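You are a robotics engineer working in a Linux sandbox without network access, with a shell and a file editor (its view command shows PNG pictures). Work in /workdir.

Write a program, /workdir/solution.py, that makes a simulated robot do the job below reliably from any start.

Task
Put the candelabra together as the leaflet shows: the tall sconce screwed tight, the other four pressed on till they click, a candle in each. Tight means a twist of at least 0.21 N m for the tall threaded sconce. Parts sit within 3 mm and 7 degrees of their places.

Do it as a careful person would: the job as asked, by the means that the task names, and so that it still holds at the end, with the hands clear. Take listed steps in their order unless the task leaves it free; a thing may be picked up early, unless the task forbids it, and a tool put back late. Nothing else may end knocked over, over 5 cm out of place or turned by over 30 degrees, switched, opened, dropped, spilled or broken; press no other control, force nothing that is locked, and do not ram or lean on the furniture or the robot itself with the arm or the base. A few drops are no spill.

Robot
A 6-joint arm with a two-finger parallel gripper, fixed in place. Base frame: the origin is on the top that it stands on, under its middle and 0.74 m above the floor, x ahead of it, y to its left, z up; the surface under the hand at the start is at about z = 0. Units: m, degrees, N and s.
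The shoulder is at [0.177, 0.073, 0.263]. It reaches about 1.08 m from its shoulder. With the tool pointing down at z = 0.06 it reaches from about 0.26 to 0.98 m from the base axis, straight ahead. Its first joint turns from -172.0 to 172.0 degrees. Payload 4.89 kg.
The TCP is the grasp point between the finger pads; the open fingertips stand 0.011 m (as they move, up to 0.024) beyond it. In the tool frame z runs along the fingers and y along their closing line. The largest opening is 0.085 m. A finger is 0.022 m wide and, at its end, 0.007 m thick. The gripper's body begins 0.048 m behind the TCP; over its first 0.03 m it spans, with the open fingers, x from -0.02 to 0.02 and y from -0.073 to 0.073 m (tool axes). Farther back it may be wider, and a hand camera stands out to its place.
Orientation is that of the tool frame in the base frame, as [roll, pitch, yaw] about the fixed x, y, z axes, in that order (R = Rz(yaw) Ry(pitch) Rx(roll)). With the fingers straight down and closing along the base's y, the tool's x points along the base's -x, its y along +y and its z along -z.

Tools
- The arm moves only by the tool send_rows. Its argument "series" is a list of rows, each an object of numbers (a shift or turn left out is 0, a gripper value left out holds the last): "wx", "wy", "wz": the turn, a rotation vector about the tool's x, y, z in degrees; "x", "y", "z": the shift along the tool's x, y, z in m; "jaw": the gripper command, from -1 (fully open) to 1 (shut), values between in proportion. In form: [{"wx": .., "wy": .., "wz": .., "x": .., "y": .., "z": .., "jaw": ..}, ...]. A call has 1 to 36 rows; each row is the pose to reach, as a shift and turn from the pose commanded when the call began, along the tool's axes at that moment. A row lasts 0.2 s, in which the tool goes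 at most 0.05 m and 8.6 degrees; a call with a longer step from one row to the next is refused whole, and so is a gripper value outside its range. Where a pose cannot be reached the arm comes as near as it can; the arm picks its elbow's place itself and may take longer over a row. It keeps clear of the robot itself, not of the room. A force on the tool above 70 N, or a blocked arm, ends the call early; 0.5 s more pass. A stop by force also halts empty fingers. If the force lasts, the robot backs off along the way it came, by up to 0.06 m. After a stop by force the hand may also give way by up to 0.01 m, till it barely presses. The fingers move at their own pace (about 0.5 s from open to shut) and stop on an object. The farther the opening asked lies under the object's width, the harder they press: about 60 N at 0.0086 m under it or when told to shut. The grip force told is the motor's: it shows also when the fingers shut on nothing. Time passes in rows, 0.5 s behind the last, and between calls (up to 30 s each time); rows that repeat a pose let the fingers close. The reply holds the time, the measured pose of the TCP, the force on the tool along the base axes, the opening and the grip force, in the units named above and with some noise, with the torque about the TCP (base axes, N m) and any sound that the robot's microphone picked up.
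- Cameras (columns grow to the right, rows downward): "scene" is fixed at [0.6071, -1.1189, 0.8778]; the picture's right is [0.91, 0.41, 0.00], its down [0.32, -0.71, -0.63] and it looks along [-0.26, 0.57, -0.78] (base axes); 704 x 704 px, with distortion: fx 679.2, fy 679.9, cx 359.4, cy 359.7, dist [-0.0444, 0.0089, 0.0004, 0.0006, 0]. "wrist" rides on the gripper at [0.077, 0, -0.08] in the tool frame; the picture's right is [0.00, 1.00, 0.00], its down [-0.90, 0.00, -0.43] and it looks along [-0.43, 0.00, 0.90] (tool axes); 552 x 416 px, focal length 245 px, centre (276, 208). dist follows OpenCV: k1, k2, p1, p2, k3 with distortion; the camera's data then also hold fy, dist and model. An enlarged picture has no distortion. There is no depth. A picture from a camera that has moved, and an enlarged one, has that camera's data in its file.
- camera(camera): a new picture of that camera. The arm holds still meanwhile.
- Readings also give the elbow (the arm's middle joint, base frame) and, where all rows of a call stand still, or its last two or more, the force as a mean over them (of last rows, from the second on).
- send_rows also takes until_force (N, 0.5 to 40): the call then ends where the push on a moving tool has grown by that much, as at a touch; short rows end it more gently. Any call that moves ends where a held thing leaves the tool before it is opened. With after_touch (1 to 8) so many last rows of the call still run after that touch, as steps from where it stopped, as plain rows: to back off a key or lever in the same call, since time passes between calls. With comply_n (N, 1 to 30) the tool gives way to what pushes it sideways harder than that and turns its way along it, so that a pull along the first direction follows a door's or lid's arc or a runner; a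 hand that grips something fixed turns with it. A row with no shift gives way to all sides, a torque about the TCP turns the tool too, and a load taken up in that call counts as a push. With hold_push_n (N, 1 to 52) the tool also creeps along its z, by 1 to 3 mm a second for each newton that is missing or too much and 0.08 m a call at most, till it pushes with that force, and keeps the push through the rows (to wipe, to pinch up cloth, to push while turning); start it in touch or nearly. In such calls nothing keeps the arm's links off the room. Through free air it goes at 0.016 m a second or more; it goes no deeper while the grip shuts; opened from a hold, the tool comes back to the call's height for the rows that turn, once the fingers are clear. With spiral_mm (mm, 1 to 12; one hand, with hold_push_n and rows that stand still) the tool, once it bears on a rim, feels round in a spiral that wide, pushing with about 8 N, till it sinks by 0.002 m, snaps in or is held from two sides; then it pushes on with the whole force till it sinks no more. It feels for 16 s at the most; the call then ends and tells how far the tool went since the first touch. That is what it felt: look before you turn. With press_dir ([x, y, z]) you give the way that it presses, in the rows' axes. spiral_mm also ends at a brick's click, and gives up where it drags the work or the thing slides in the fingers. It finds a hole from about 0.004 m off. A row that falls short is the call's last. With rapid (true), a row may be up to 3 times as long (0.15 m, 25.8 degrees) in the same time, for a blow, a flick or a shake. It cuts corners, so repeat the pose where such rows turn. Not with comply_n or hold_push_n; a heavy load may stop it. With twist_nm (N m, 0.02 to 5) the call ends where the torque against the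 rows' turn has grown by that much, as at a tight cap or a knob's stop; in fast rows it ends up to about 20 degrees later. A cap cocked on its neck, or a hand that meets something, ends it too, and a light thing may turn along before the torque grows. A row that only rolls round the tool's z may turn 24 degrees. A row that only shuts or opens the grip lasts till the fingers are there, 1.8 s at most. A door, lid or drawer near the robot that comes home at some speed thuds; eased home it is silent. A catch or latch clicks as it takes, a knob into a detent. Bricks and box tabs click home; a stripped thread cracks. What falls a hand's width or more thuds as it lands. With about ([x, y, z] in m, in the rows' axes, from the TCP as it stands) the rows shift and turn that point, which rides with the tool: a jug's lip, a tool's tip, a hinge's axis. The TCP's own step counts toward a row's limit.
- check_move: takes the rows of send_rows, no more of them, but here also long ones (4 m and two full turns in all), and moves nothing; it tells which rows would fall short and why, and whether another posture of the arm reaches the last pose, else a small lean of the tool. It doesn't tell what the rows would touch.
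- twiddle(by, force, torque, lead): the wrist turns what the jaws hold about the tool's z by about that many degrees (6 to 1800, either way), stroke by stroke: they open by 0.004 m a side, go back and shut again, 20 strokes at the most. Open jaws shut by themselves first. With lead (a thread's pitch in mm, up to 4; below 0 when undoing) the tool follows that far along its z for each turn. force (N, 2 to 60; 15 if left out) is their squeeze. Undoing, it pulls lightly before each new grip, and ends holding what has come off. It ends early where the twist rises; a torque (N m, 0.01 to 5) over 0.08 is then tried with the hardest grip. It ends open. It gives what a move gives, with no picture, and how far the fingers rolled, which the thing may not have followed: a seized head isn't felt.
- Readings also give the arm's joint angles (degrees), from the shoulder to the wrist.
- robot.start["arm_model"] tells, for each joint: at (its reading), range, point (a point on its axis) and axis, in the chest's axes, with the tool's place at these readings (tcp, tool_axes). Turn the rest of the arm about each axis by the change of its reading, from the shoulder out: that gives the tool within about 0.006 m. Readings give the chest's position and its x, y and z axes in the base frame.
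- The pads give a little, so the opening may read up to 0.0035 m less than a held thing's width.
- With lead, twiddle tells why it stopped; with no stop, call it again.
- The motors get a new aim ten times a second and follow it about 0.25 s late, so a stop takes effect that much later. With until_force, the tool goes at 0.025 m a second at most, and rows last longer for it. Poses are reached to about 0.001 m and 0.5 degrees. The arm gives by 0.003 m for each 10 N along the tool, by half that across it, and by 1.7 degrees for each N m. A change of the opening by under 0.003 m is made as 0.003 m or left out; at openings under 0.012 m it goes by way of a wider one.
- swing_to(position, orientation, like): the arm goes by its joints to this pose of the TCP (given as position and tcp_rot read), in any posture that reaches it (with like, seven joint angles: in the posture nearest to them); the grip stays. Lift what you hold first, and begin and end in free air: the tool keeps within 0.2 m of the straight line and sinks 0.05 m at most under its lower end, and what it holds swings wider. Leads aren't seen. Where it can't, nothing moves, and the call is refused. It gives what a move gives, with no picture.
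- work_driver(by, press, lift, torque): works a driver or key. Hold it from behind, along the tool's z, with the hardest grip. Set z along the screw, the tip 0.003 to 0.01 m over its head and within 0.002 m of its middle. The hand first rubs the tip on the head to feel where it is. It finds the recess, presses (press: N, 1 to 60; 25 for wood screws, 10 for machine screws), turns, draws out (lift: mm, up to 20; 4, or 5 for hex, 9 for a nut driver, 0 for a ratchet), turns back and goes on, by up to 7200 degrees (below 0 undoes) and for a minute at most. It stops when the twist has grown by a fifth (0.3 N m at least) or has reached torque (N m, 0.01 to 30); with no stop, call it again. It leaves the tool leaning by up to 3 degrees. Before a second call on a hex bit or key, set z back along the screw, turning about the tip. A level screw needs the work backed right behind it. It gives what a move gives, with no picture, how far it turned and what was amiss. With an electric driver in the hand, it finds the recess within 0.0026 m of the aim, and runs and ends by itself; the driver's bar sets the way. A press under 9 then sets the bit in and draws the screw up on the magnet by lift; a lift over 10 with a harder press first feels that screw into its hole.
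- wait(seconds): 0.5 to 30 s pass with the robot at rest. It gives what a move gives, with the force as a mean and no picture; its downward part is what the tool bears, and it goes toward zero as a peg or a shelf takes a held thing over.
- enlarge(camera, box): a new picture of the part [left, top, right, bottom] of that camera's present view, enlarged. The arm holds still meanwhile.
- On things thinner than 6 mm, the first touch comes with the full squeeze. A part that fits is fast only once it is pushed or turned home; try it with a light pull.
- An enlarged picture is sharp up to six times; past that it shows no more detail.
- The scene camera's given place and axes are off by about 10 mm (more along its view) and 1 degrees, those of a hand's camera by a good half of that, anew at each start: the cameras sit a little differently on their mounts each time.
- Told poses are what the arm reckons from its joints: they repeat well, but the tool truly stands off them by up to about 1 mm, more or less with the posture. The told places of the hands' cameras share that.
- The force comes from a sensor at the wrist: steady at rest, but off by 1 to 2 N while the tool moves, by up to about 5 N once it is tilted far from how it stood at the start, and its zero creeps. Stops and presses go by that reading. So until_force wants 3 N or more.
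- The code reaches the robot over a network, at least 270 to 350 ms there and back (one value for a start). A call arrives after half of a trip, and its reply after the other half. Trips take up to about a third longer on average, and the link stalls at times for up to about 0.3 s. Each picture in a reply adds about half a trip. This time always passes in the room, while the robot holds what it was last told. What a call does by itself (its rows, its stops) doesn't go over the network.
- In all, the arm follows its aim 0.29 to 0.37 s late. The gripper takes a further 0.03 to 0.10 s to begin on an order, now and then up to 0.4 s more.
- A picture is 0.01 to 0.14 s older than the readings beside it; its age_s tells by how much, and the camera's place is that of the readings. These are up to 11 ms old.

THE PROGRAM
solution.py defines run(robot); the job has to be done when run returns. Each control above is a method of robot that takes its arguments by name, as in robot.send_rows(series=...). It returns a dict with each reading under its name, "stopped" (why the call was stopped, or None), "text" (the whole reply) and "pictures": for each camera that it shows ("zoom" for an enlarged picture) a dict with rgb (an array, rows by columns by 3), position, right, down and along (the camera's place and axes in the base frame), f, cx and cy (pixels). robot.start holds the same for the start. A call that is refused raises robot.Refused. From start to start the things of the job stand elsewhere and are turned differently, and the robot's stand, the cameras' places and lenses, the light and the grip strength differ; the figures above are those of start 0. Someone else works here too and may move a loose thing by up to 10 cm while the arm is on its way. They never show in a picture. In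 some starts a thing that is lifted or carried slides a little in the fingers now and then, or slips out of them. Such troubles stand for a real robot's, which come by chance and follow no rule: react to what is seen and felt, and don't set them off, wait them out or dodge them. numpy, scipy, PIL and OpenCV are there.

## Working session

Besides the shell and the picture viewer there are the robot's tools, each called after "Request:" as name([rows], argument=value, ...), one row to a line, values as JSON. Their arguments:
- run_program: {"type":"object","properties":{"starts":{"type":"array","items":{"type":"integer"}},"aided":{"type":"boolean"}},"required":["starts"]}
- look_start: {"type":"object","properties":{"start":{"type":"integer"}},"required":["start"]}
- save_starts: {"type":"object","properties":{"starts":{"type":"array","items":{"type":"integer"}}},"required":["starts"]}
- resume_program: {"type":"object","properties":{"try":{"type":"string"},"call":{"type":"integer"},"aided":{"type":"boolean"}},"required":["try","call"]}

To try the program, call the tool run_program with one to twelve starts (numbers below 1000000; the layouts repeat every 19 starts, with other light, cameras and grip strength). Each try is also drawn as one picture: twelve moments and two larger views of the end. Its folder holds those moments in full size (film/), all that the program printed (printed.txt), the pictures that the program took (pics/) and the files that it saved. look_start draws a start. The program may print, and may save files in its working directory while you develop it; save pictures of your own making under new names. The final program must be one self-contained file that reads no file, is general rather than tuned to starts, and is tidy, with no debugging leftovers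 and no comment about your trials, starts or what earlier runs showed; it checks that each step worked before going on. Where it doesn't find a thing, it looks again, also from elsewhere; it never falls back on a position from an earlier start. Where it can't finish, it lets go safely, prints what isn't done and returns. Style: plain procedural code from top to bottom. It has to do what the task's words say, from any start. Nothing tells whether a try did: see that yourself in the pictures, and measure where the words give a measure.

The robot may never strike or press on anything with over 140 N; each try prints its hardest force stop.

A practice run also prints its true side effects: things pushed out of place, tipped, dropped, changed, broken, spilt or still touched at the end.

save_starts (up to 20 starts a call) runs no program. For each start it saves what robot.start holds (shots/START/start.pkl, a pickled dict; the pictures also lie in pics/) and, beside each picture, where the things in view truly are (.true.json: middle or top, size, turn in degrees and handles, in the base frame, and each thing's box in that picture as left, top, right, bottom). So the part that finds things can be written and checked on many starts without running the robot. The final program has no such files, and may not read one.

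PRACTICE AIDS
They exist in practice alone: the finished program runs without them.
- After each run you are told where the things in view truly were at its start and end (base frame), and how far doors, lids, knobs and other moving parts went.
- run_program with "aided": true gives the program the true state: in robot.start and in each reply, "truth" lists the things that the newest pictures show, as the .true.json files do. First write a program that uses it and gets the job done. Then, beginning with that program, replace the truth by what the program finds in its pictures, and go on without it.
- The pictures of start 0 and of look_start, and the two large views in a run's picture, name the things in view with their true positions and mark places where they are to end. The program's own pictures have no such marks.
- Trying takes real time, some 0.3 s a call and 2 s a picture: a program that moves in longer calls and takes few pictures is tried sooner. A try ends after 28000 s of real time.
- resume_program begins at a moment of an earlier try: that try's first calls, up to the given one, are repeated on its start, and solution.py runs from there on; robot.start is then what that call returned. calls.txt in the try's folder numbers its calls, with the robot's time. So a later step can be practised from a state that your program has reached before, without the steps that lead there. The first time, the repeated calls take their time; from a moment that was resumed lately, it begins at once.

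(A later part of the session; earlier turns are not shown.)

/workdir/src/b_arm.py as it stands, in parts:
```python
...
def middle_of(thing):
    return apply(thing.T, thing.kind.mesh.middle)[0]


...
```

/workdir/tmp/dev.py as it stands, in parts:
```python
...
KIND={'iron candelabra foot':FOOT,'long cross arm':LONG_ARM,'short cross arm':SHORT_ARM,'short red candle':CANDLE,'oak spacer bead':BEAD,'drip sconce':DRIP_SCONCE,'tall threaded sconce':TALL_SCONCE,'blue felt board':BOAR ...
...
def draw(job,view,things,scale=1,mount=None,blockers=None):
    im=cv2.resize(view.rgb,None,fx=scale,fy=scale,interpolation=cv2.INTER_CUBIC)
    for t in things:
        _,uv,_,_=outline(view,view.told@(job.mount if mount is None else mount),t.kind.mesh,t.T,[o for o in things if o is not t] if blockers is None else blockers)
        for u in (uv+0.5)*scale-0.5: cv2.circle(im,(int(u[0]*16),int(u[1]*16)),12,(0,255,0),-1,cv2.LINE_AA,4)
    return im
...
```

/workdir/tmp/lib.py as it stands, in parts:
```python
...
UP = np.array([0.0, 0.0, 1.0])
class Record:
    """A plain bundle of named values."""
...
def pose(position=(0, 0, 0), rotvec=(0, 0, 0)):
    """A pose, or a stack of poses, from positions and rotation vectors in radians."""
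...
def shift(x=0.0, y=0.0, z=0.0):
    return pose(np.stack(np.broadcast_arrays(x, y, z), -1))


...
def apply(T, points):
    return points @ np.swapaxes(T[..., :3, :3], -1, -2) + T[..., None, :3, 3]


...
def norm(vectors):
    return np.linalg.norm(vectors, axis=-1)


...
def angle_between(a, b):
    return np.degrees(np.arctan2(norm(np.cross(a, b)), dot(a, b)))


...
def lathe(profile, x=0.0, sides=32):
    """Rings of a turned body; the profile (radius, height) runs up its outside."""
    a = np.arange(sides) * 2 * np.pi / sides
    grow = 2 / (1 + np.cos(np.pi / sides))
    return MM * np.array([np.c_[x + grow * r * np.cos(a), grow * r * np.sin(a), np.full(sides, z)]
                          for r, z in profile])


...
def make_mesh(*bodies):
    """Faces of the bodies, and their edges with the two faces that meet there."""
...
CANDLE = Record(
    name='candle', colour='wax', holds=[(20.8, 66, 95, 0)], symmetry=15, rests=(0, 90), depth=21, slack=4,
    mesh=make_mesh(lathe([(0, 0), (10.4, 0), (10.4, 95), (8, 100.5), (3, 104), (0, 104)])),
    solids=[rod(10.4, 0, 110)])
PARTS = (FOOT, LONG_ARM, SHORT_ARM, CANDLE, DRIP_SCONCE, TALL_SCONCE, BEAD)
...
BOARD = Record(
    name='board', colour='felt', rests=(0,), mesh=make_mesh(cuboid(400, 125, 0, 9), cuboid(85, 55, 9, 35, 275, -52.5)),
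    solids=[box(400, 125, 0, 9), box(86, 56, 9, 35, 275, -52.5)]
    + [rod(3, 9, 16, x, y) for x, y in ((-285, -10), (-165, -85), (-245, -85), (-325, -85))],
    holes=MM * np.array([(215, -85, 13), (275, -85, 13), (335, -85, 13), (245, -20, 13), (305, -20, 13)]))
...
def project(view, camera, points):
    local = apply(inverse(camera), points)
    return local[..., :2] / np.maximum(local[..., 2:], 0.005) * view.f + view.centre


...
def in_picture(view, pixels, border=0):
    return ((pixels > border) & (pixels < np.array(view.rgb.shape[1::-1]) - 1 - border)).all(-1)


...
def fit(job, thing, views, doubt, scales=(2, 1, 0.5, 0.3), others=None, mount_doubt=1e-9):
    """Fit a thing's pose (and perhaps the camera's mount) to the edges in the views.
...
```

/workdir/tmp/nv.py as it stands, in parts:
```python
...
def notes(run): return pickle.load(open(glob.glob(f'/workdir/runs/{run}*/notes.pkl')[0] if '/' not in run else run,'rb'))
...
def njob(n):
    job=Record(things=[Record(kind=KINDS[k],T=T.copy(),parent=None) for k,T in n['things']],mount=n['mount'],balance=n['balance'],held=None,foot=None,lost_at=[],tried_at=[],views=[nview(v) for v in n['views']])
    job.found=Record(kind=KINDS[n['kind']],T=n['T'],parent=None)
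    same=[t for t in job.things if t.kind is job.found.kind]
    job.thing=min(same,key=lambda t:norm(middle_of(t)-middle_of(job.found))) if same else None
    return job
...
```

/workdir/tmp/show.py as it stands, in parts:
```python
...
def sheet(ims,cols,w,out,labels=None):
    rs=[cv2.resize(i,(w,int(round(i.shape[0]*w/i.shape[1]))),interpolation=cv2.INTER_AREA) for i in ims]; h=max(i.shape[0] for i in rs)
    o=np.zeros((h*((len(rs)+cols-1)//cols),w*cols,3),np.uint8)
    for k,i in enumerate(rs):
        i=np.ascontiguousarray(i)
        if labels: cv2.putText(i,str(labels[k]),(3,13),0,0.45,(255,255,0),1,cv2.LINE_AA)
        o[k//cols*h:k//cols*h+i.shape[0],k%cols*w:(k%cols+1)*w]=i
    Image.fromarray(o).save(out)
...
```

View /workdir/tmp/g.png

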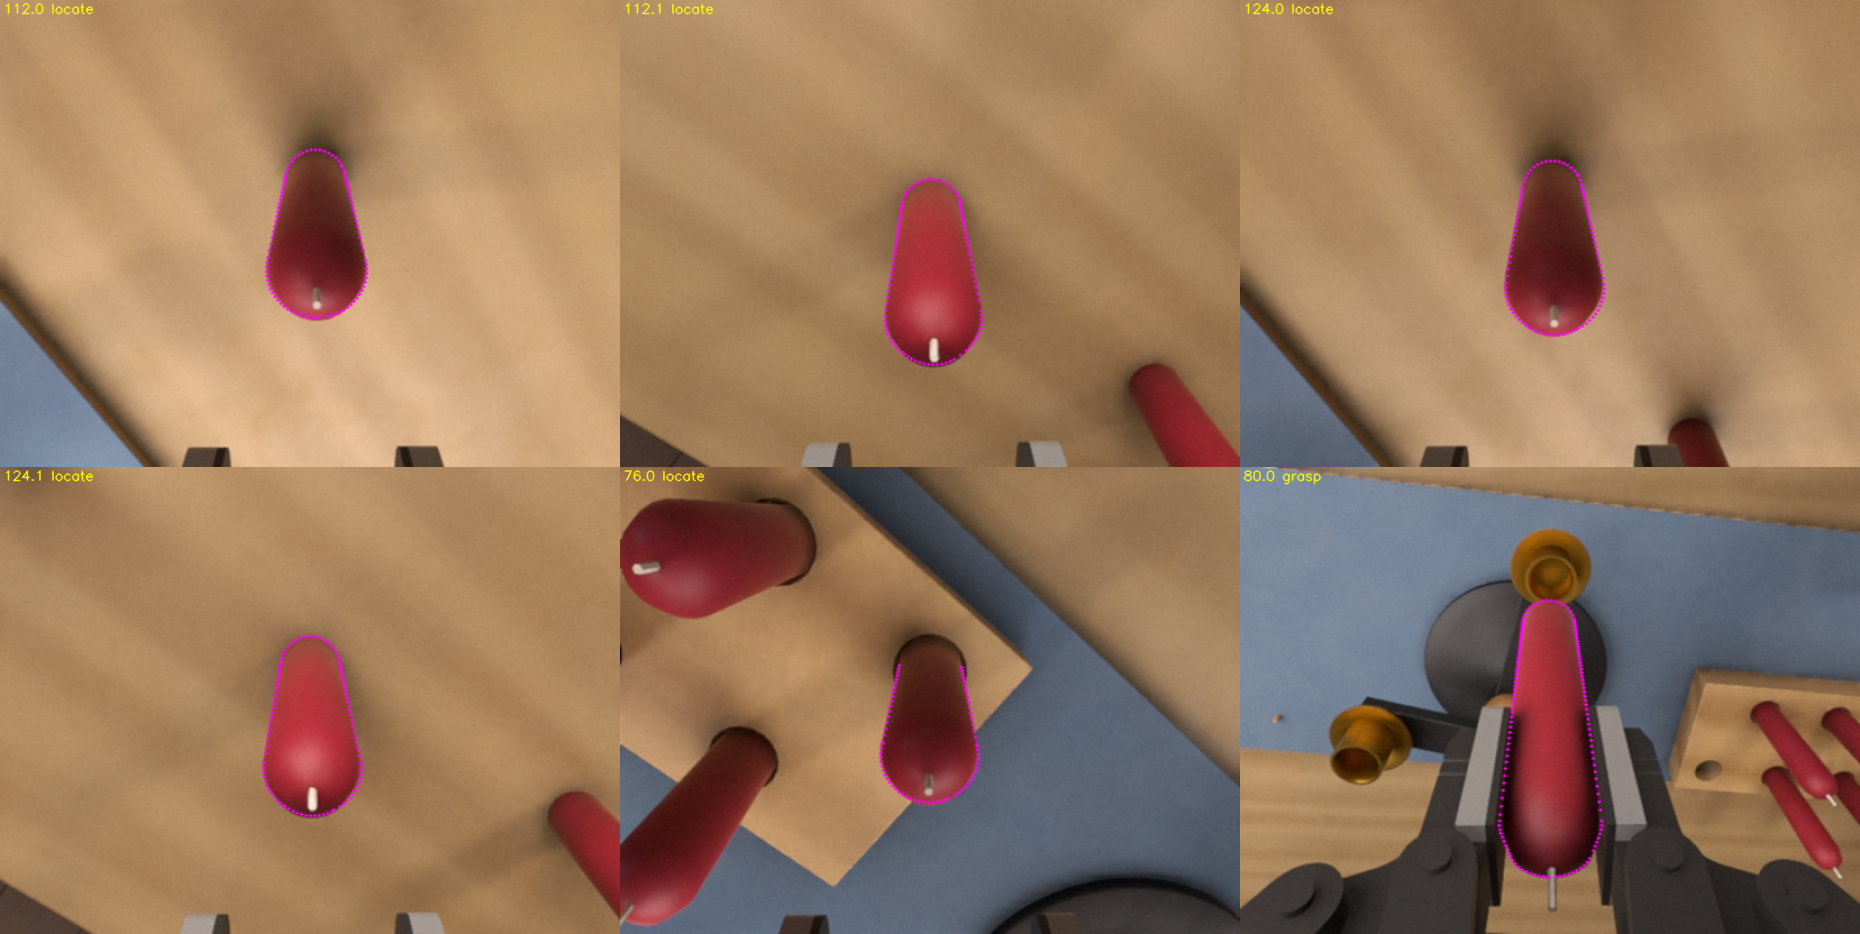

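```bash
cd /workdir && ls -la --time-style=full-iso runs/023_start4 | head -30; ls -la --time-style=full-iso tmp/o1.txt; cat > tmp/g4.py <<'EOF'
from nv import *
import copy
N=notes('023_start4')
def mk(kind,prof): k=copy.copy(kind); k.mesh=make_mesh(lathe(prof)); return k
kind,p,prof=CANDLE,dict(R=10.7,h=94,r2=8,h2=100,r3=3,H=104,b=10.4,hb=2),lambda p:[(0,0),(p['b'],0),(p['R'],p['hb']),(p['R'],p['h']),(p['r2'],p['h2']),(p['r3'],p['H']),(0,p['H'])]
cases=[]
for k,n in enumerate(N):
    if n['tag'] in ('second','locate','grasp') and n['kind']==kind.name and k in (76,78,80,86,88,92,104,112,114,116,124,126,128):
        job=njob(n); t=min([t for t in n['truth'] if KIND.get(t['name']) is kind],key=lambda t:norm(np.array(t['centre'])-middle_of(job.found)))
        T=job.found.T; T=pose(np.array(t['centre'])+[0,-0.0009,0.0007]-apply(T,np.array([0,0,0.055]))[0])@T
        if k==76: print(t)
        cases.append((job,T,[o for o in job.things if o is not job.thing and o.kind in (*PARTS,BOARD) and norm(middle_of(o)-t['centre'])<0.4]))
def score(p):
    k=mk(kind,prof(p)); return np.mean([fit(job,Record(kind=k,T=T),job.views,(0.6,0.01,0.3,1),(1,0.5,0.25,0.15),o).match for job,T,o in cases])
best=score(p); print(len(cases),best)
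for step in (0.4,0.4,0.2,0.1):
    for key in p:
        for s in (step,-step):
            moved=False
            while True:
                q=dict(p); q[key]=round(q[key]+s*(3 if key[0] in 'hH' else 1),2); v=score(q)
                if v>best+0.0005: best,p,moved=v,q,True
                else: break
            if moved: break
    print(round(best,3),p,flush=True)
EOF
python3 tmp/g4.py
```

```text
total 50508
drwxr-xr-x  4 agent agent     4096 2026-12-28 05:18:01.777315768 +0000 .
drwxr-xr-x 42 agent agent     4096 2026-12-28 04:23:23.009463013 +0000 ..
-rw-r--r--  1 agent agent    14514 1970-01-01 00:00:00.000000000 +0000 calls.txt
-rw-r--r--  1 agent agent   234855 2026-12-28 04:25:04.464425663 +0000 check1.pkl
-rw-r--r--  1 agent agent   235236 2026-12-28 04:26:13.510542802 +0000 check2.pkl
-rw-r--r--  1 agent agent   235616 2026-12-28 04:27:22.979568370 +0000 check3.pkl
-rw-r--r--  1 agent agent   235996 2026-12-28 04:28:07.823378254 +0000 check4.pkl
-rw-r--r--  1 agent agent   236808 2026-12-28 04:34:42.745013095 +0000 check5.pkl
-rw-r--r--  1 agent agent   237188 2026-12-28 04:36:27.081427802 +0000 check6.pkl
-rw-r--r--  1 agent agent   237568 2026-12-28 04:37:33.116346803 +0000 check7.pkl
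-rw-r--r--  1 agent agent   237948 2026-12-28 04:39:59.235580404 +0000 check8.pkl
-rw-r--r--  1 agent agent   238329 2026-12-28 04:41:33.059985577 +0000 check9.pkl
drwxr-xr-x  2 agent agent     4096 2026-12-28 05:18:01.701315771 +0000 film
-rw-r--r--  1 agent agent  1191481 1970-01-01 00:00:00.000000000 +0000 film.png
-rw-r--r--  1 agent agent 48151515 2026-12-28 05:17:14.053317911 +0000 notes.pkl
drwxr-xr-x  2 agent agent    12288 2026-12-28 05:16:59.501226568 +0000 pics
-rw-r--r--  1 agent agent      524 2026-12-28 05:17:14.053317911 +0000 printed.txt
-rw-r--r--  1 agent agent    78810 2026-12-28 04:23:23.015140899 +0000 solution.py
-rw-r--r--  1 agent agent    97989 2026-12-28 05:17:14.002561448 +0000 trace.txt
-rw-r--r-- 1 agent agent 1184 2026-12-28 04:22:47.421464612 +0000 tmp/o1.txt
{'name': 'short red candle', 'centre': [0.38, -0.285, 0.068], 'size': [0.021, 0.021, 0.11], 'yaw': 90.0, 'tilt': 0, 'foot_top_z': [0.013, 0.123]}
13 0.50095135503603
0.564 {'R': 10.7, 'h': 96.4, 'r2': 7.2, 'h2': 100, 'r3': 2.6, 'H': 104, 'b': 10.0, 'hb': 2}
0.564 {'R': 10.7, 'h': 96.4, 'r2': 7.2, 'h2': 100, 'r3': 2.6, 'H': 104, 'b': 10.0, 'hb': 2}
0.626 {'R': 10.5, 'h': 97.6, 'r2': 7.6, 'h2': 100, 'r3': 2.6, 'H': 104, 'b': 9.8, 'hb': 2.6}
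0.626 {'R': 10.5, 'h': 97.6, 'r2': 7.6, 'h2': 100, 'r3': 2.6, 'H': 104, 'b': 9.8, 'hb': 2.6}
```

```bash
cd /workdir && cat > tmp/v1.py <<'EOF'
from nv import *
N=notes('023_start4'); ims=[]
print([(k,n['tag'],n['kind']) for k,n in enumerate(N) if n['tag']=='foot'])
for k in (112,124):
  job=njob(N[k]); 
  for v in job.views: print(angle_between(v.told[:3,3]-middle_of(job.found),UP))
for k in (80,92,128,134):
    job=njob(N[k]); v=job.views[0]
    ts=[Record(kind=CANDLE,T=shift(*(np.array(t['centre'])+[0,-0.0009,0.0007-0.055]))) for t in N[k]['truth'] if 'candle' in t['name'] and 'foot' not in t['name'] and t['centre'][2]<0.1]
    for t in ts:
        c=project(v,v.told@job.mount,middle_of(t)+[0,0,0.02])[0]
        if in_picture(v,c,20):
            im=draw(job,v,[t],4,blockers=[]); x,y=(c*4).astype(int); im=np.pad(im,((250,250),(250,250),(0,0)))[y:y+500,x:x+500]; ims.append(im)
sheet(ims[:6],3,500,'tmp/g.png')
EOF
cd tmp && python3 v1.py 2>&1 | tail -8; ls tmp 2>/dev/null; cd ..; python3 tmp/v1.py | tail -1
```

```text
    sheet(ims[:6],3,500,'tmp/g.png')
    ~~~~~^^^^^^^^^^^^^^^^^^^^^^^^^^^
  File "/workdir/tmp/show.py", line 10, in sheet
    Image.fromarray(o).save(out)
    ~~~~~~~~~~~~~~~~~~~~~~~^^^^^
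    fp = builtins.open(filename, "w+b")
FileNotFoundError: [Errno 2] No such file or directory: 'tmp/g.png'
16.806631564389974
```

View /workdir/tmp/g.png

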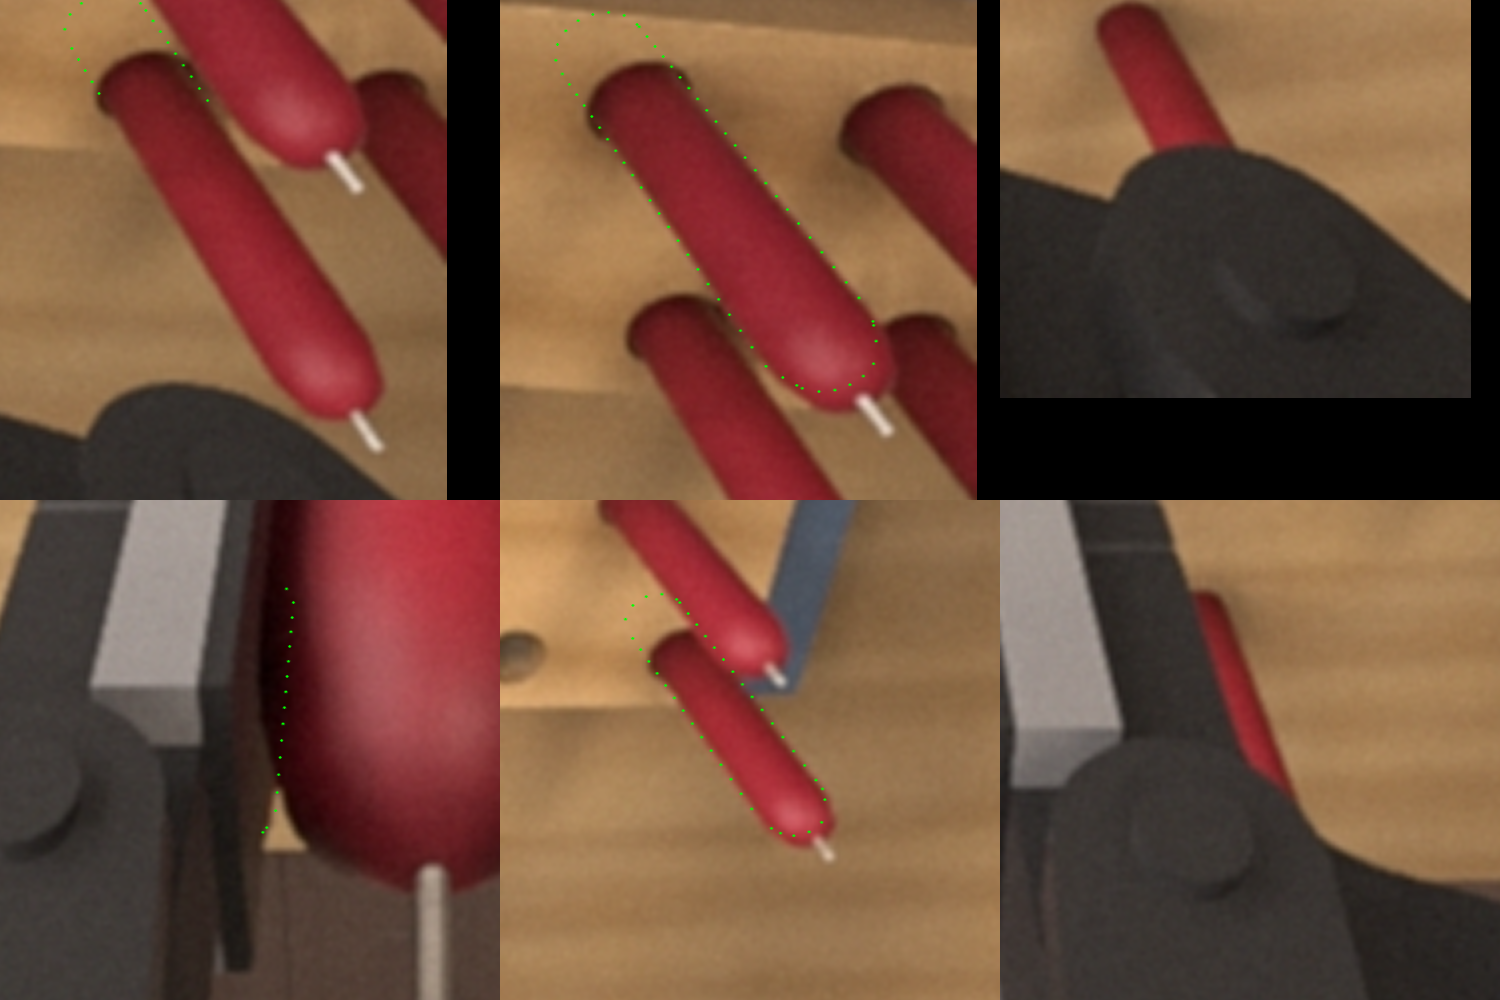

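```bash
cd /workdir && sed -i "s/dict(R=10.7,h=94,r2=8,h2=100,r3=3,H=104,b=10.4,hb=2)/dict(R=10.6,h=99,r2=8,h2=105.5,r3=3,H=110,b=9.5,hb=3)/" tmp/g4.py && python3 tmp/g4.py; grep -n '' runs/023_start4/trace.txt | grep -v '#' | awk -F: '{ $1=""; print }' | awk '$1>=207 && $1<=300' | cut -c1-230
```

```text
{'name': 'short red candle', 'centre': [0.38, -0.285, 0.068], 'size': [0.021, 0.021, 0.11], 'yaw': 90.0, 'tilt': 0, 'foot_top_z': [0.013, 0.123]}
13 0.6200592871757329
0.717 {'R': 10.6, 'h': 96.6, 'r2': 8, 'h2': 105.5, 'r3': 1.4, 'H': 110, 'b': 9.5, 'hb': 3}
0.717 {'R': 10.6, 'h': 96.6, 'r2': 8, 'h2': 105.5, 'r3': 1.4, 'H': 110, 'b': 9.5, 'hb': 3}
0.723 {'R': 10.6, 'h': 97.2, 'r2': 8, 'h2': 105.5, 'r3': 1.2, 'H': 110, 'b': 9.5, 'hb': 3.6}
0.746 {'R': 10.5, 'h': 97.5, 'r2': 8.1, 'h2': 105.5, 'r3': 1.2, 'H': 110.3, 'b': 9.4, 'hb': 3.6}
  208  632.1 send n3   -> p[ 318.6 -386.5  220.7] r[-179.4   -1.2 -144.1] f[-0.6  0.3 -1.2] t[-0.05, -0.09, 0.0] w27.1 g56  
  209  635.5 send n12 {'until_force'  4}  -> p[ 319.4 -386.8  169.1] r[-179.4   -1.2 -144.1] f[-0.3 -0.2 -1.3] t[0.03, -0.05, 0.0] w27.1 g56  
  210  637.4 send n5 {'until_force'  4}  -> p[ 319.1 -386.7  157.7] r[-179.4   -1.2 -144.1] f[-0.8  0.7  0.1] t[-0.03, -0.09, 0.01] w27.1 g56  stopped in row 5  the force on the tool changed by as much as was aske
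  211  640.7 send n12 {'press_dir'  [-0.02, 0.01, 1.0], 'hold_push_n'  16, 'comply_n'  3}  -> p[ 318.7 -386.9  155.9] r[-179.7   -1.1 -144. ] f[-0.9  2.2 13.8] t[-0.05, -0.07, 0.01] w27.1 g55 snap 
  212  644.1 send n12 {'press_dir'  [-0.02, 0.01, 1.0], 'hold_push_n'  1, 'comply_n'  2}  -> p[ 318.7 -386.9  155.9] r[-179.7   -1.1 -144. ] f[ 0.2 -0.3  2.1] t[0.07, -0.03, 0.01] w27.1 g55  
  213  645.5 send n1  jaw0.16 -> p[ 318.8 -386.8  155.1] r[-179.7   -1.1 -144. ] f[-0.4  0.1  0.2] t[0.06, -0.08, 0.01] w36.0 g0  
  214  649.8 send n17 {'until_force'  10}  -> p[ 320.3 -385.9  229.4] r[ 179.9   -1.  -144. ] f[-0.7  0.5 -0.5] t[-0.08, -0.09, 0.01] w36.0 g0  
  216  654.2 send n14   -> p[ 311.1 -807.   122.1] r[ 179.6    0.  -140. ] f[-0.3  0.2 -1. ] t[-0.03, -0.04, 0.01] w36.0 g0  
  218  660.0 send n20   -> p[ 302.  -829.9  124.4] r[179.9   0.  100.1] f[ 0.2  0.5 -1.2] t[-0.07, 0.04, -0.01] w36.0 g0  
  220  663.0 send n1  jaw0.16 -> p[ 302.2 -829.8  124.3] r[179.9   0.  100.1] f[-0.2  0.5 -1. ] t[-0.06, -0.06, -0.01] w36.0 g0  
  221  664.6 send n3   -> p[ 301.6 -816.8  123.5] r[179.8   0.   98. ] f[ 0.  -0.4 -1. ] t[0.05, -0.01, -0.01] w36.0 g0  
  223  669.5 send n17 {'until_force'  6}  -> p[ 301.7 -817.1   47.9] r[179.8  -0.1  98. ] f[-0.4  0.3 -0.5] t[-0.04, -0.06, 0.02] w36.0 g0  
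  224  671.0 send n3   -> p[ 301.7 -817.    49.5] r[179.8   0.   97.5] f[-0.1  0.4 -0.7] t[-0.04, 0.0, 0.01] w36.0 g0  
  225  672.4 send n1  jaw1.00 -> p[ 301.8 -817.    49.5] r[179.9   0.   97.5] f[-0.3  0.4 -0.5] t[-0.07, -0.04, 0.01] w27.6 g56  
  226  676.8 send n17 {'until_force'  9}  -> p[ 302.2 -816.6  124.3] r[179.8   0.   97.5] f[ 0.   0.7 -1.3] t[-0.12, 0.0, -0.02] w27.6 g56  
  227  680.3 send n12   -> p[ 416.8 -480.4  183. ] r[-179.3   -0.1  110.8] f[ 0.4  0.1 -2. ] t[-0.01, 0.03, 0.0] w27.6 g56  
  228  681.9 send n3   -> p[ 416.7 -480.7  182.6] r[-179.3   -0.1  110.7] f[ 0.3 -0.1 -1.7] t[0.02, 0.03, 0.0] w27.6 g56  
  229  683.4 send n3   -> p[ 416.6 -480.6  181.2] r[-179.3   -0.1  110.7] f[ 0.2 -0.1 -1.4] t[0.02, 0.03, 0.0] w27.6 g55  
  232  686.3 send n3   -> p[ 415.9 -481.   180.1] r[-178.8   -0.1  110.7] f[-0.4  0.3 -1.7] t[-0.04, -0.06, 0.0] w27.6 g56  
  233  689.6 send n12 {'until_force'  4}  -> p[ 415.8 -481.1  128.4] r[-178.8   -0.1  110.7] f[ 0.1  0.1 -0.8] t[-0.01, 0.01, 0.01] w27.6 g55  
  234  691.4 send n5 {'until_force'  4}  -> p[ 415.6 -480.7  118.5] r[-178.8   -0.2  110.7] f[-0.7  1.8 -2.2] t[-0.15, -0.02, 0.0] w27.6 g56  stopped in row 4  the force on the tool changed by as much as was aske
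  235  709.1 send n4 {'press_dir'  [-0.0, 0.02, 1.0], 'hold_push_n'  8, 'spiral_mm'  3}  -> p[ 413.8 -477.8  116.7] r[179.7   0.9 111. ] f[0.8 0.4 5.6] t[-0.12, -0.52, 0.01] w27.6 g56  
  236  710.5 send n3 {'until_force'  4}  -> p[ 413.9 -477.7  116.8] r[179.7   0.8 110.9] f[ 0.6 -0.2  0. ] t[0.0, 0.01, -0.01] w27.6 g56  stopped in row 2  the force on the tool changed by as much as was aske
  237  713.9 send n12 {'press_dir'  [0.01, -0.01, 1.0], 'hold_push_n'  16, 'comply_n'  3}  -> p[ 414.3 -478.3  116.2] r[179.8   0.9 111. ] f[ 0.   1.1 14.6] t[0.07, 0.11, 0.0] w27.6 g56  
  238  717.3 send n12 {'press_dir'  [0.01, -0.01, 1.0], 'hold_push_n'  24, 'comply_n'  3}  -> p[ 414.4 -478.4  116. ] r[179.8   1.2 111. ] f[-0.4  1.7 22.6] t[0.06, 0.09, 0.01] w27.6 g56  
  239  720.6 send n12 {'press_dir'  [0.02, -0.01, 1.0], 'hold_push_n'  30, 'comply_n'  3}  -> p[ 414.8 -478.8  112.4] r[179.8   1.4 111. ] f[-0.6  2.3 27.8] t[-0.03, 0.01, 0.0] w27.6 g56  
  240  724.0 send n12 {'press_dir'  [0.02, -0.01, 1.0], 'hold_push_n'  36, 'comply_n'  3}  -> p[ 414.6 -478.6  111.6] r[-180.     1.4  110.9] f[-0.   2.3 34.4] t[-0.06, 0.03, -0.01] w27.6 g56 snap 
  241  727.4 send n12 {'press_dir'  [0.02, -0.0, 1.0], 'hold_push_n'  1, 'comply_n'  2}  -> p[ 414.5 -478.5  111.7] r[179.9   1.3 110.9] f[ 0.9 -1.4  4.2] t[-0.01, 0.02, 0.0] w27.6 g56  
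  242  728.8 send n1  jaw0.16 -> p[ 414.3 -478.2  110.9] r[179.9   1.3 110.9] f[0.1 0.7 0.6] t[-0.06, 0.03, 0.0] w36.5 g0  
  243  733.1 send n17 {'until_force'  10}  -> p[ 414.3 -476.7  185.5] r[179.9   1.4 110.9] f[-0.1 -0.2 -1.1] t[0.04, -0.01, -0.01] w36.5 g0  
  245  737.0 send n11   -> p[ 399.7 -816.   125.2] r[-179.8   15.1  100.2] f[-0.6  1.1 -1.6] t[-0.18, -0.08, 0.01] w36.5 g0  
  247  741.4 send n14   -> p[ 389.1 -832.2  125.1] r[180.    0.3  20. ] f[ 0.1 -0.1 -0.1] t[0.02, 0.0, -0.01] w36.5 g0  
  249  744.2 send n1  jaw0.16 -> p[ 389.1 -832.5  124.9] r[180.    0.3  20.1] f[-0.3  0.1 -0.8] t[-0.02, -0.07, -0.01] w36.5 g0  
  250  745.8 send n3   -> p[ 401.5 -827.4  124.6] r[-180.     0.4   21.8] f[-0.2  0.3 -0.5] t[-0.04, -0.03, -0.01] w36.5 g0  
  251  747.4 send n3   -> p[ 401.2 -827.4  123.7] r[180.    0.3  21.8] f[ 0.1  0.5 -0.6] t[-0.07, 0.02, 0.0] w36.5 g0  
  253  749.5 send n3   -> p[ 401.2 -827.4  123.7] r[180.    0.3  21.8] f[ 0.1  0.6 -0.9] t[-0.08, 0.01, 0.0] w36.5 g0  
  254  754.0 send n17 {'until_force'  6}  -> p[ 400.8 -827.2   48.9] r[180.    0.3  21.8] f[-0.6  0.3 -0.4] t[-0.04, -0.09, 0.02] w36.5 g0  
  255  755.4 send n1  jaw1.00 -> p[ 400.8 -827.2   49.1] r[180.    0.3  21.8] f[-0.3  0.4 -0.1] t[0.02, -0.04, 0.01] w26.9 g56  
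  256  759.7 send n17 {'until_force'  9}  -> p[ 400.6 -827.3  124.3] r[180.    0.3  21.8] f[-0.6  0.3 -1.6] t[-0.05, -0.09, -0.02] w26.9 g56  
  257  763.6 send n14   -> p[ 198.1 -445.1  183.8] r[179.7   1.    5.9] f[-0.1 -0.4 -1.2] t[0.07, -0.02, 0.0] w26.9 g56  
  260  766.5 send n3   -> p[ 197.9 -444.1  182.1] r[179.7   1.    5.9] f[ 0.2 -0.2 -0.7] t[0.03, 0.02, 0.0] w26.9 g55  
  261  768.0 send n3   -> p[ 197.5 -443.1  183.1] r[179.7   1.    5.9] f[ 0.  -0.2 -1.4] t[0.03, 0.0, -0.01] w26.9 g56  
  262  771.4 send n12 {'until_force'  4}  -> p[ 197.5 -443.6  131. ] r[179.3   0.9   5.9] f[-0.1  0.1 -0.9] t[-0.02, -0.01, 0.01] w26.9 g56  
  263  773.4 send n5 {'until_force'  4}  -> p[ 197.  -443.2  116. ] r[179.3   0.9   5.9] f[-0.5  0.3  1.4] t[-0.04, -0.01, 0.01] w26.9 g55  stopped in row 5  the force on the tool changed by as much as was aske
  264  776.7 send n12 {'press_dir'  [0.02, -0.01, 1.0], 'hold_push_n'  16, 'comply_n'  3}  -> p[ 196.9 -443.3  115.6] r[179.3   0.8   5.9] f[-1.2  2.1 14.3] t[0.19, 0.0, 0.0] w26.9 g55  
  265  780.1 send n12 {'press_dir'  [0.02, -0.01, 1.0], 'hold_push_n'  24, 'comply_n'  3}  -> p[ 196.8 -443.6  115. ] r[179.    0.9   5.8] f[-1.1  2.3 22.5] t[0.02, 0.01, 0.01] w26.9 g55  
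  266  783.4 send n12 {'press_dir'  [0.02, -0.01, 1.0], 'hold_push_n'  30, 'comply_n'  3}  -> p[ 196.5 -443.7  113.4] r[179.5   0.7   6.1] f[-0.9  2.  28.1] t[0.08, 0.02, 0.05] w26.9 g56 snap 
  267  786.8 send n12 {'press_dir'  [0.02, -0.01, 1.0], 'hold_push_n'  1, 'comply_n'  2}  -> p[ 196.6 -443.7  113.5] r[179.6   0.7   6.1] f[ 0.2 -1.2  2.8] t[-0.05, 0.02, 0.02] w26.9 g56  
  268  788.2 send n1  jaw0.16 -> p[ 196.6 -443.7  113.5] r[179.6   0.7   6.1] f[-0.   0.3  0.1] t[-0.02, -0.01, 0.0] w35.5 g0  
  269  792.6 send n17 {'until_force'  10}  -> p[ 197.1 -443.8  188.4] r[179.5   0.7   6.1] f[ 0.4  0.2 -1.1] t[-0.01, 0.05, -0.02] w35.5 g0  
  271  794.9 send n3   -> p[ 197.3 -443.7  208.6] r[179.6   0.7   6.1] f[ 0.2  0.2 -1.3] t[-0.02, 0.02, -0.02] w35.5 g0  
  272  797.5 send n8   -> p[ 360.8 -301.8  209.5] r[-179.8    0.    40.1] f[ 0.1 -0.8 -1.2] t[0.11, 0.01, 0.0] w35.5 g0  
  273  799.3 send n4   -> p[ 360.9 -302.1  168.7] r[-179.8    0.    40.2] f[ 0.2  0.6 -0.3] t[-0.08, 0.03, 0.02] w35.5 g0  
  275  803.8 send n15   -> p[ 379.9 -286.6  168.5] r[-180.    -0.1  130.2] f[-0.5 -0.3 -0.5] t[0.03, -0.06, 0.0] w35.5 g0  
  276  807.8 send n15   -> p[ 398.5 -270.3  168.5] r[ 179.9   -0.2 -139.8] f[-0.4  0.3 -0.6] t[-0.05, -0.07, -0.01] w35.5 g0  
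  278  810.5 send n1  jaw0.32 -> p[ 398.5 -270.3  168.5] r[ 179.9   -0.1 -139.8] f[-0.3  0.1 -0.8] t[0.0, -0.08, 0.0] w28.8 g0  
  279  812.1 send n3   -> p[ 379.9 -286.1  184.9] r[ 179.9    0.  -145.3] f[-0.3  0.7 -0.9] t[-0.09, -0.04, -0.01] w28.8 g0  
  281  814.2 send n3   -> p[ 380.1 -286.1  184.9] r[ 179.9   -0.1 -145.2] f[-0.6  0.5 -0.5] t[-0.06, -0.09, 0.0] w28.8 g0  
  282  818.6 send n17 {'until_force'  6}  -> p[ 379.6 -285.4  110.1] r[ 179.9   -0.1 -145.2] f[-0.1  0.3 -0.5] t[-0.03, -0.01, 0.02] w28.8 g0  
  283  820.1 send n1  jaw1.00 -> p[ 379.6 -285.5  110.3] r[ 179.9    0.  -145.3] f[0.1 0.1 0.1] t[-0.01, 0.05, 0.02] w20.9 g56  
  284  824.5 send n17 {'until_force'  9}  -> p[ 379.7 -285.2  185.5] r[ 179.9   -0.1 -145.3] f[-0.1 -0.2 -1.5] t[0.02, -0.02, -0.01] w20.9 g56  
  285  826.4 send n4   -> p[ 379.8 -285.4  265.5] r[ 179.6    0.1 -145.3] f[-0.2  0.6 -1.5] t[-0.08, -0.03, -0.02] w20.9 g56  
  286  829.3 send n9   -> p[ 196.1 -444.1  265.2] r[-179.7   -0.5 -173.8] f[ 0.   0.3 -1.3] t[-0.04, 0.01, -0.01] w20.9 g56  
  287  830.8 send n3   -> p[ 196.4 -444.1  260. ] r[-179.7   -0.4 -173.7] f[-0.2  0.5 -0.8] t[-0.05, -0.02, 0.0] w20.9 g56  
  290  833.6 send n3   -> p[ 196.6 -444.2  258.9] r[-179.9    0.5 -173.7] f[-0.3  0.1 -0.6] t[0.0, -0.06, 0.0] w20.9 g56  
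  291  836.9 send n12 {'until_force'  4}  -> p[ 197.3 -444.2  207.7] r[-179.9    0.5 -173.7] f[-0.2  0.2 -0.5] t[-0.04, -0.01, 0.0] w20.9 g56  
  292  839.3 send n8 {'until_force'  4}  -> p[ 197.  -444.3  184.7] r[ 179.7    0.3 -173.7] f[0.  0.4 0.2] t[0.03, 0.05, 0.0] w20.9 g56  stopped in row 7  the force on the tool changed by as much as was aske
  293  856.9 send n4 {'press_dir'  [0.01, -0.01, 1.0], 'hold_push_n'  8, 'spiral_mm'  3}  -> p[ 197.7 -445.8  184.3] r[ 179.3    0.7 -174.8] f[-1.2  1.4  7. ] t[0.46, 0.02, 0.04] w20.9 g55  
  294  858.2 send n3 {'until_force'  4}  -> p[ 197.4 -445.7  184.3] r[ 179.5    0.8 -174.1] f[0.  1.9 0.8] t[0.04, 0.06, -0.01] w20.9 g56  stopped in row 2  the force on the tool changed by as much as was aske
  295  875.8 send n4 {'press_dir'  [0.01, -0.01, 1.0], 'hold_push_n'  8, 'spiral_mm'  3}  -> p[ 197.6 -444.4  183.9] r[-179.2    0.4 -173.9] f[-1.1  3.2  6.6] t[0.12, 0.18, 0.0] w20.9 g56  
  296  877.1 send n3 {'until_force'  4}  -> p[ 197.8 -444.3  183.9] r[-179.2    0.3 -173.6] f[-2.4 -0.6  0.4] t[0.01, 0.14, -0.02] w20.9 g56  stopped in row 2  the force on the tool changed by as much as was aske
  297  894.6 send n4 {'press_dir'  [0.01, 0.01, 1.0], 'hold_push_n'  8, 'spiral_mm'  4}  -> p[ 195.8 -441.4  183.8] r[-178.6    1.1 -173.1] f[-1.1 -0.   6.8] t[-0.11, -0.22, 0.0] w20.9 g56  
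  298  895.9 send n3 {'until_force'  4}  -> p[ 195.6 -440.9  183.9] r[-178.4    1.2 -173.1] f[ 0.8 -2.1 -0.4] t[-0.02, -0.13, 0.0] w20.9 g56  stopped in row 2  the force on the tool changed by as much as was aske
  299  913.4 send n4 {'press_dir'  [0.02, 0.03, 1.0], 'hold_push_n'  8, 'spiral_mm'  4}  -> p[ 192.1 -444.5  183.5] r[ 179.2    1.2 -172.7] f[ 0.5 -0.7  6.9] t[0.44, -0.36, -0.01] w20.9 g56  
  300  914.8 send n3 {'until_force'  4}  -> p[ 191.9 -444.1  183.5] r[ 179.5    1.2 -172.7] f[3.5 2.  1. ] t[0.27, -0.18, 0.0] w20.9 g56  stopped in row 2  the force on the tool changed by as much as was aske
```

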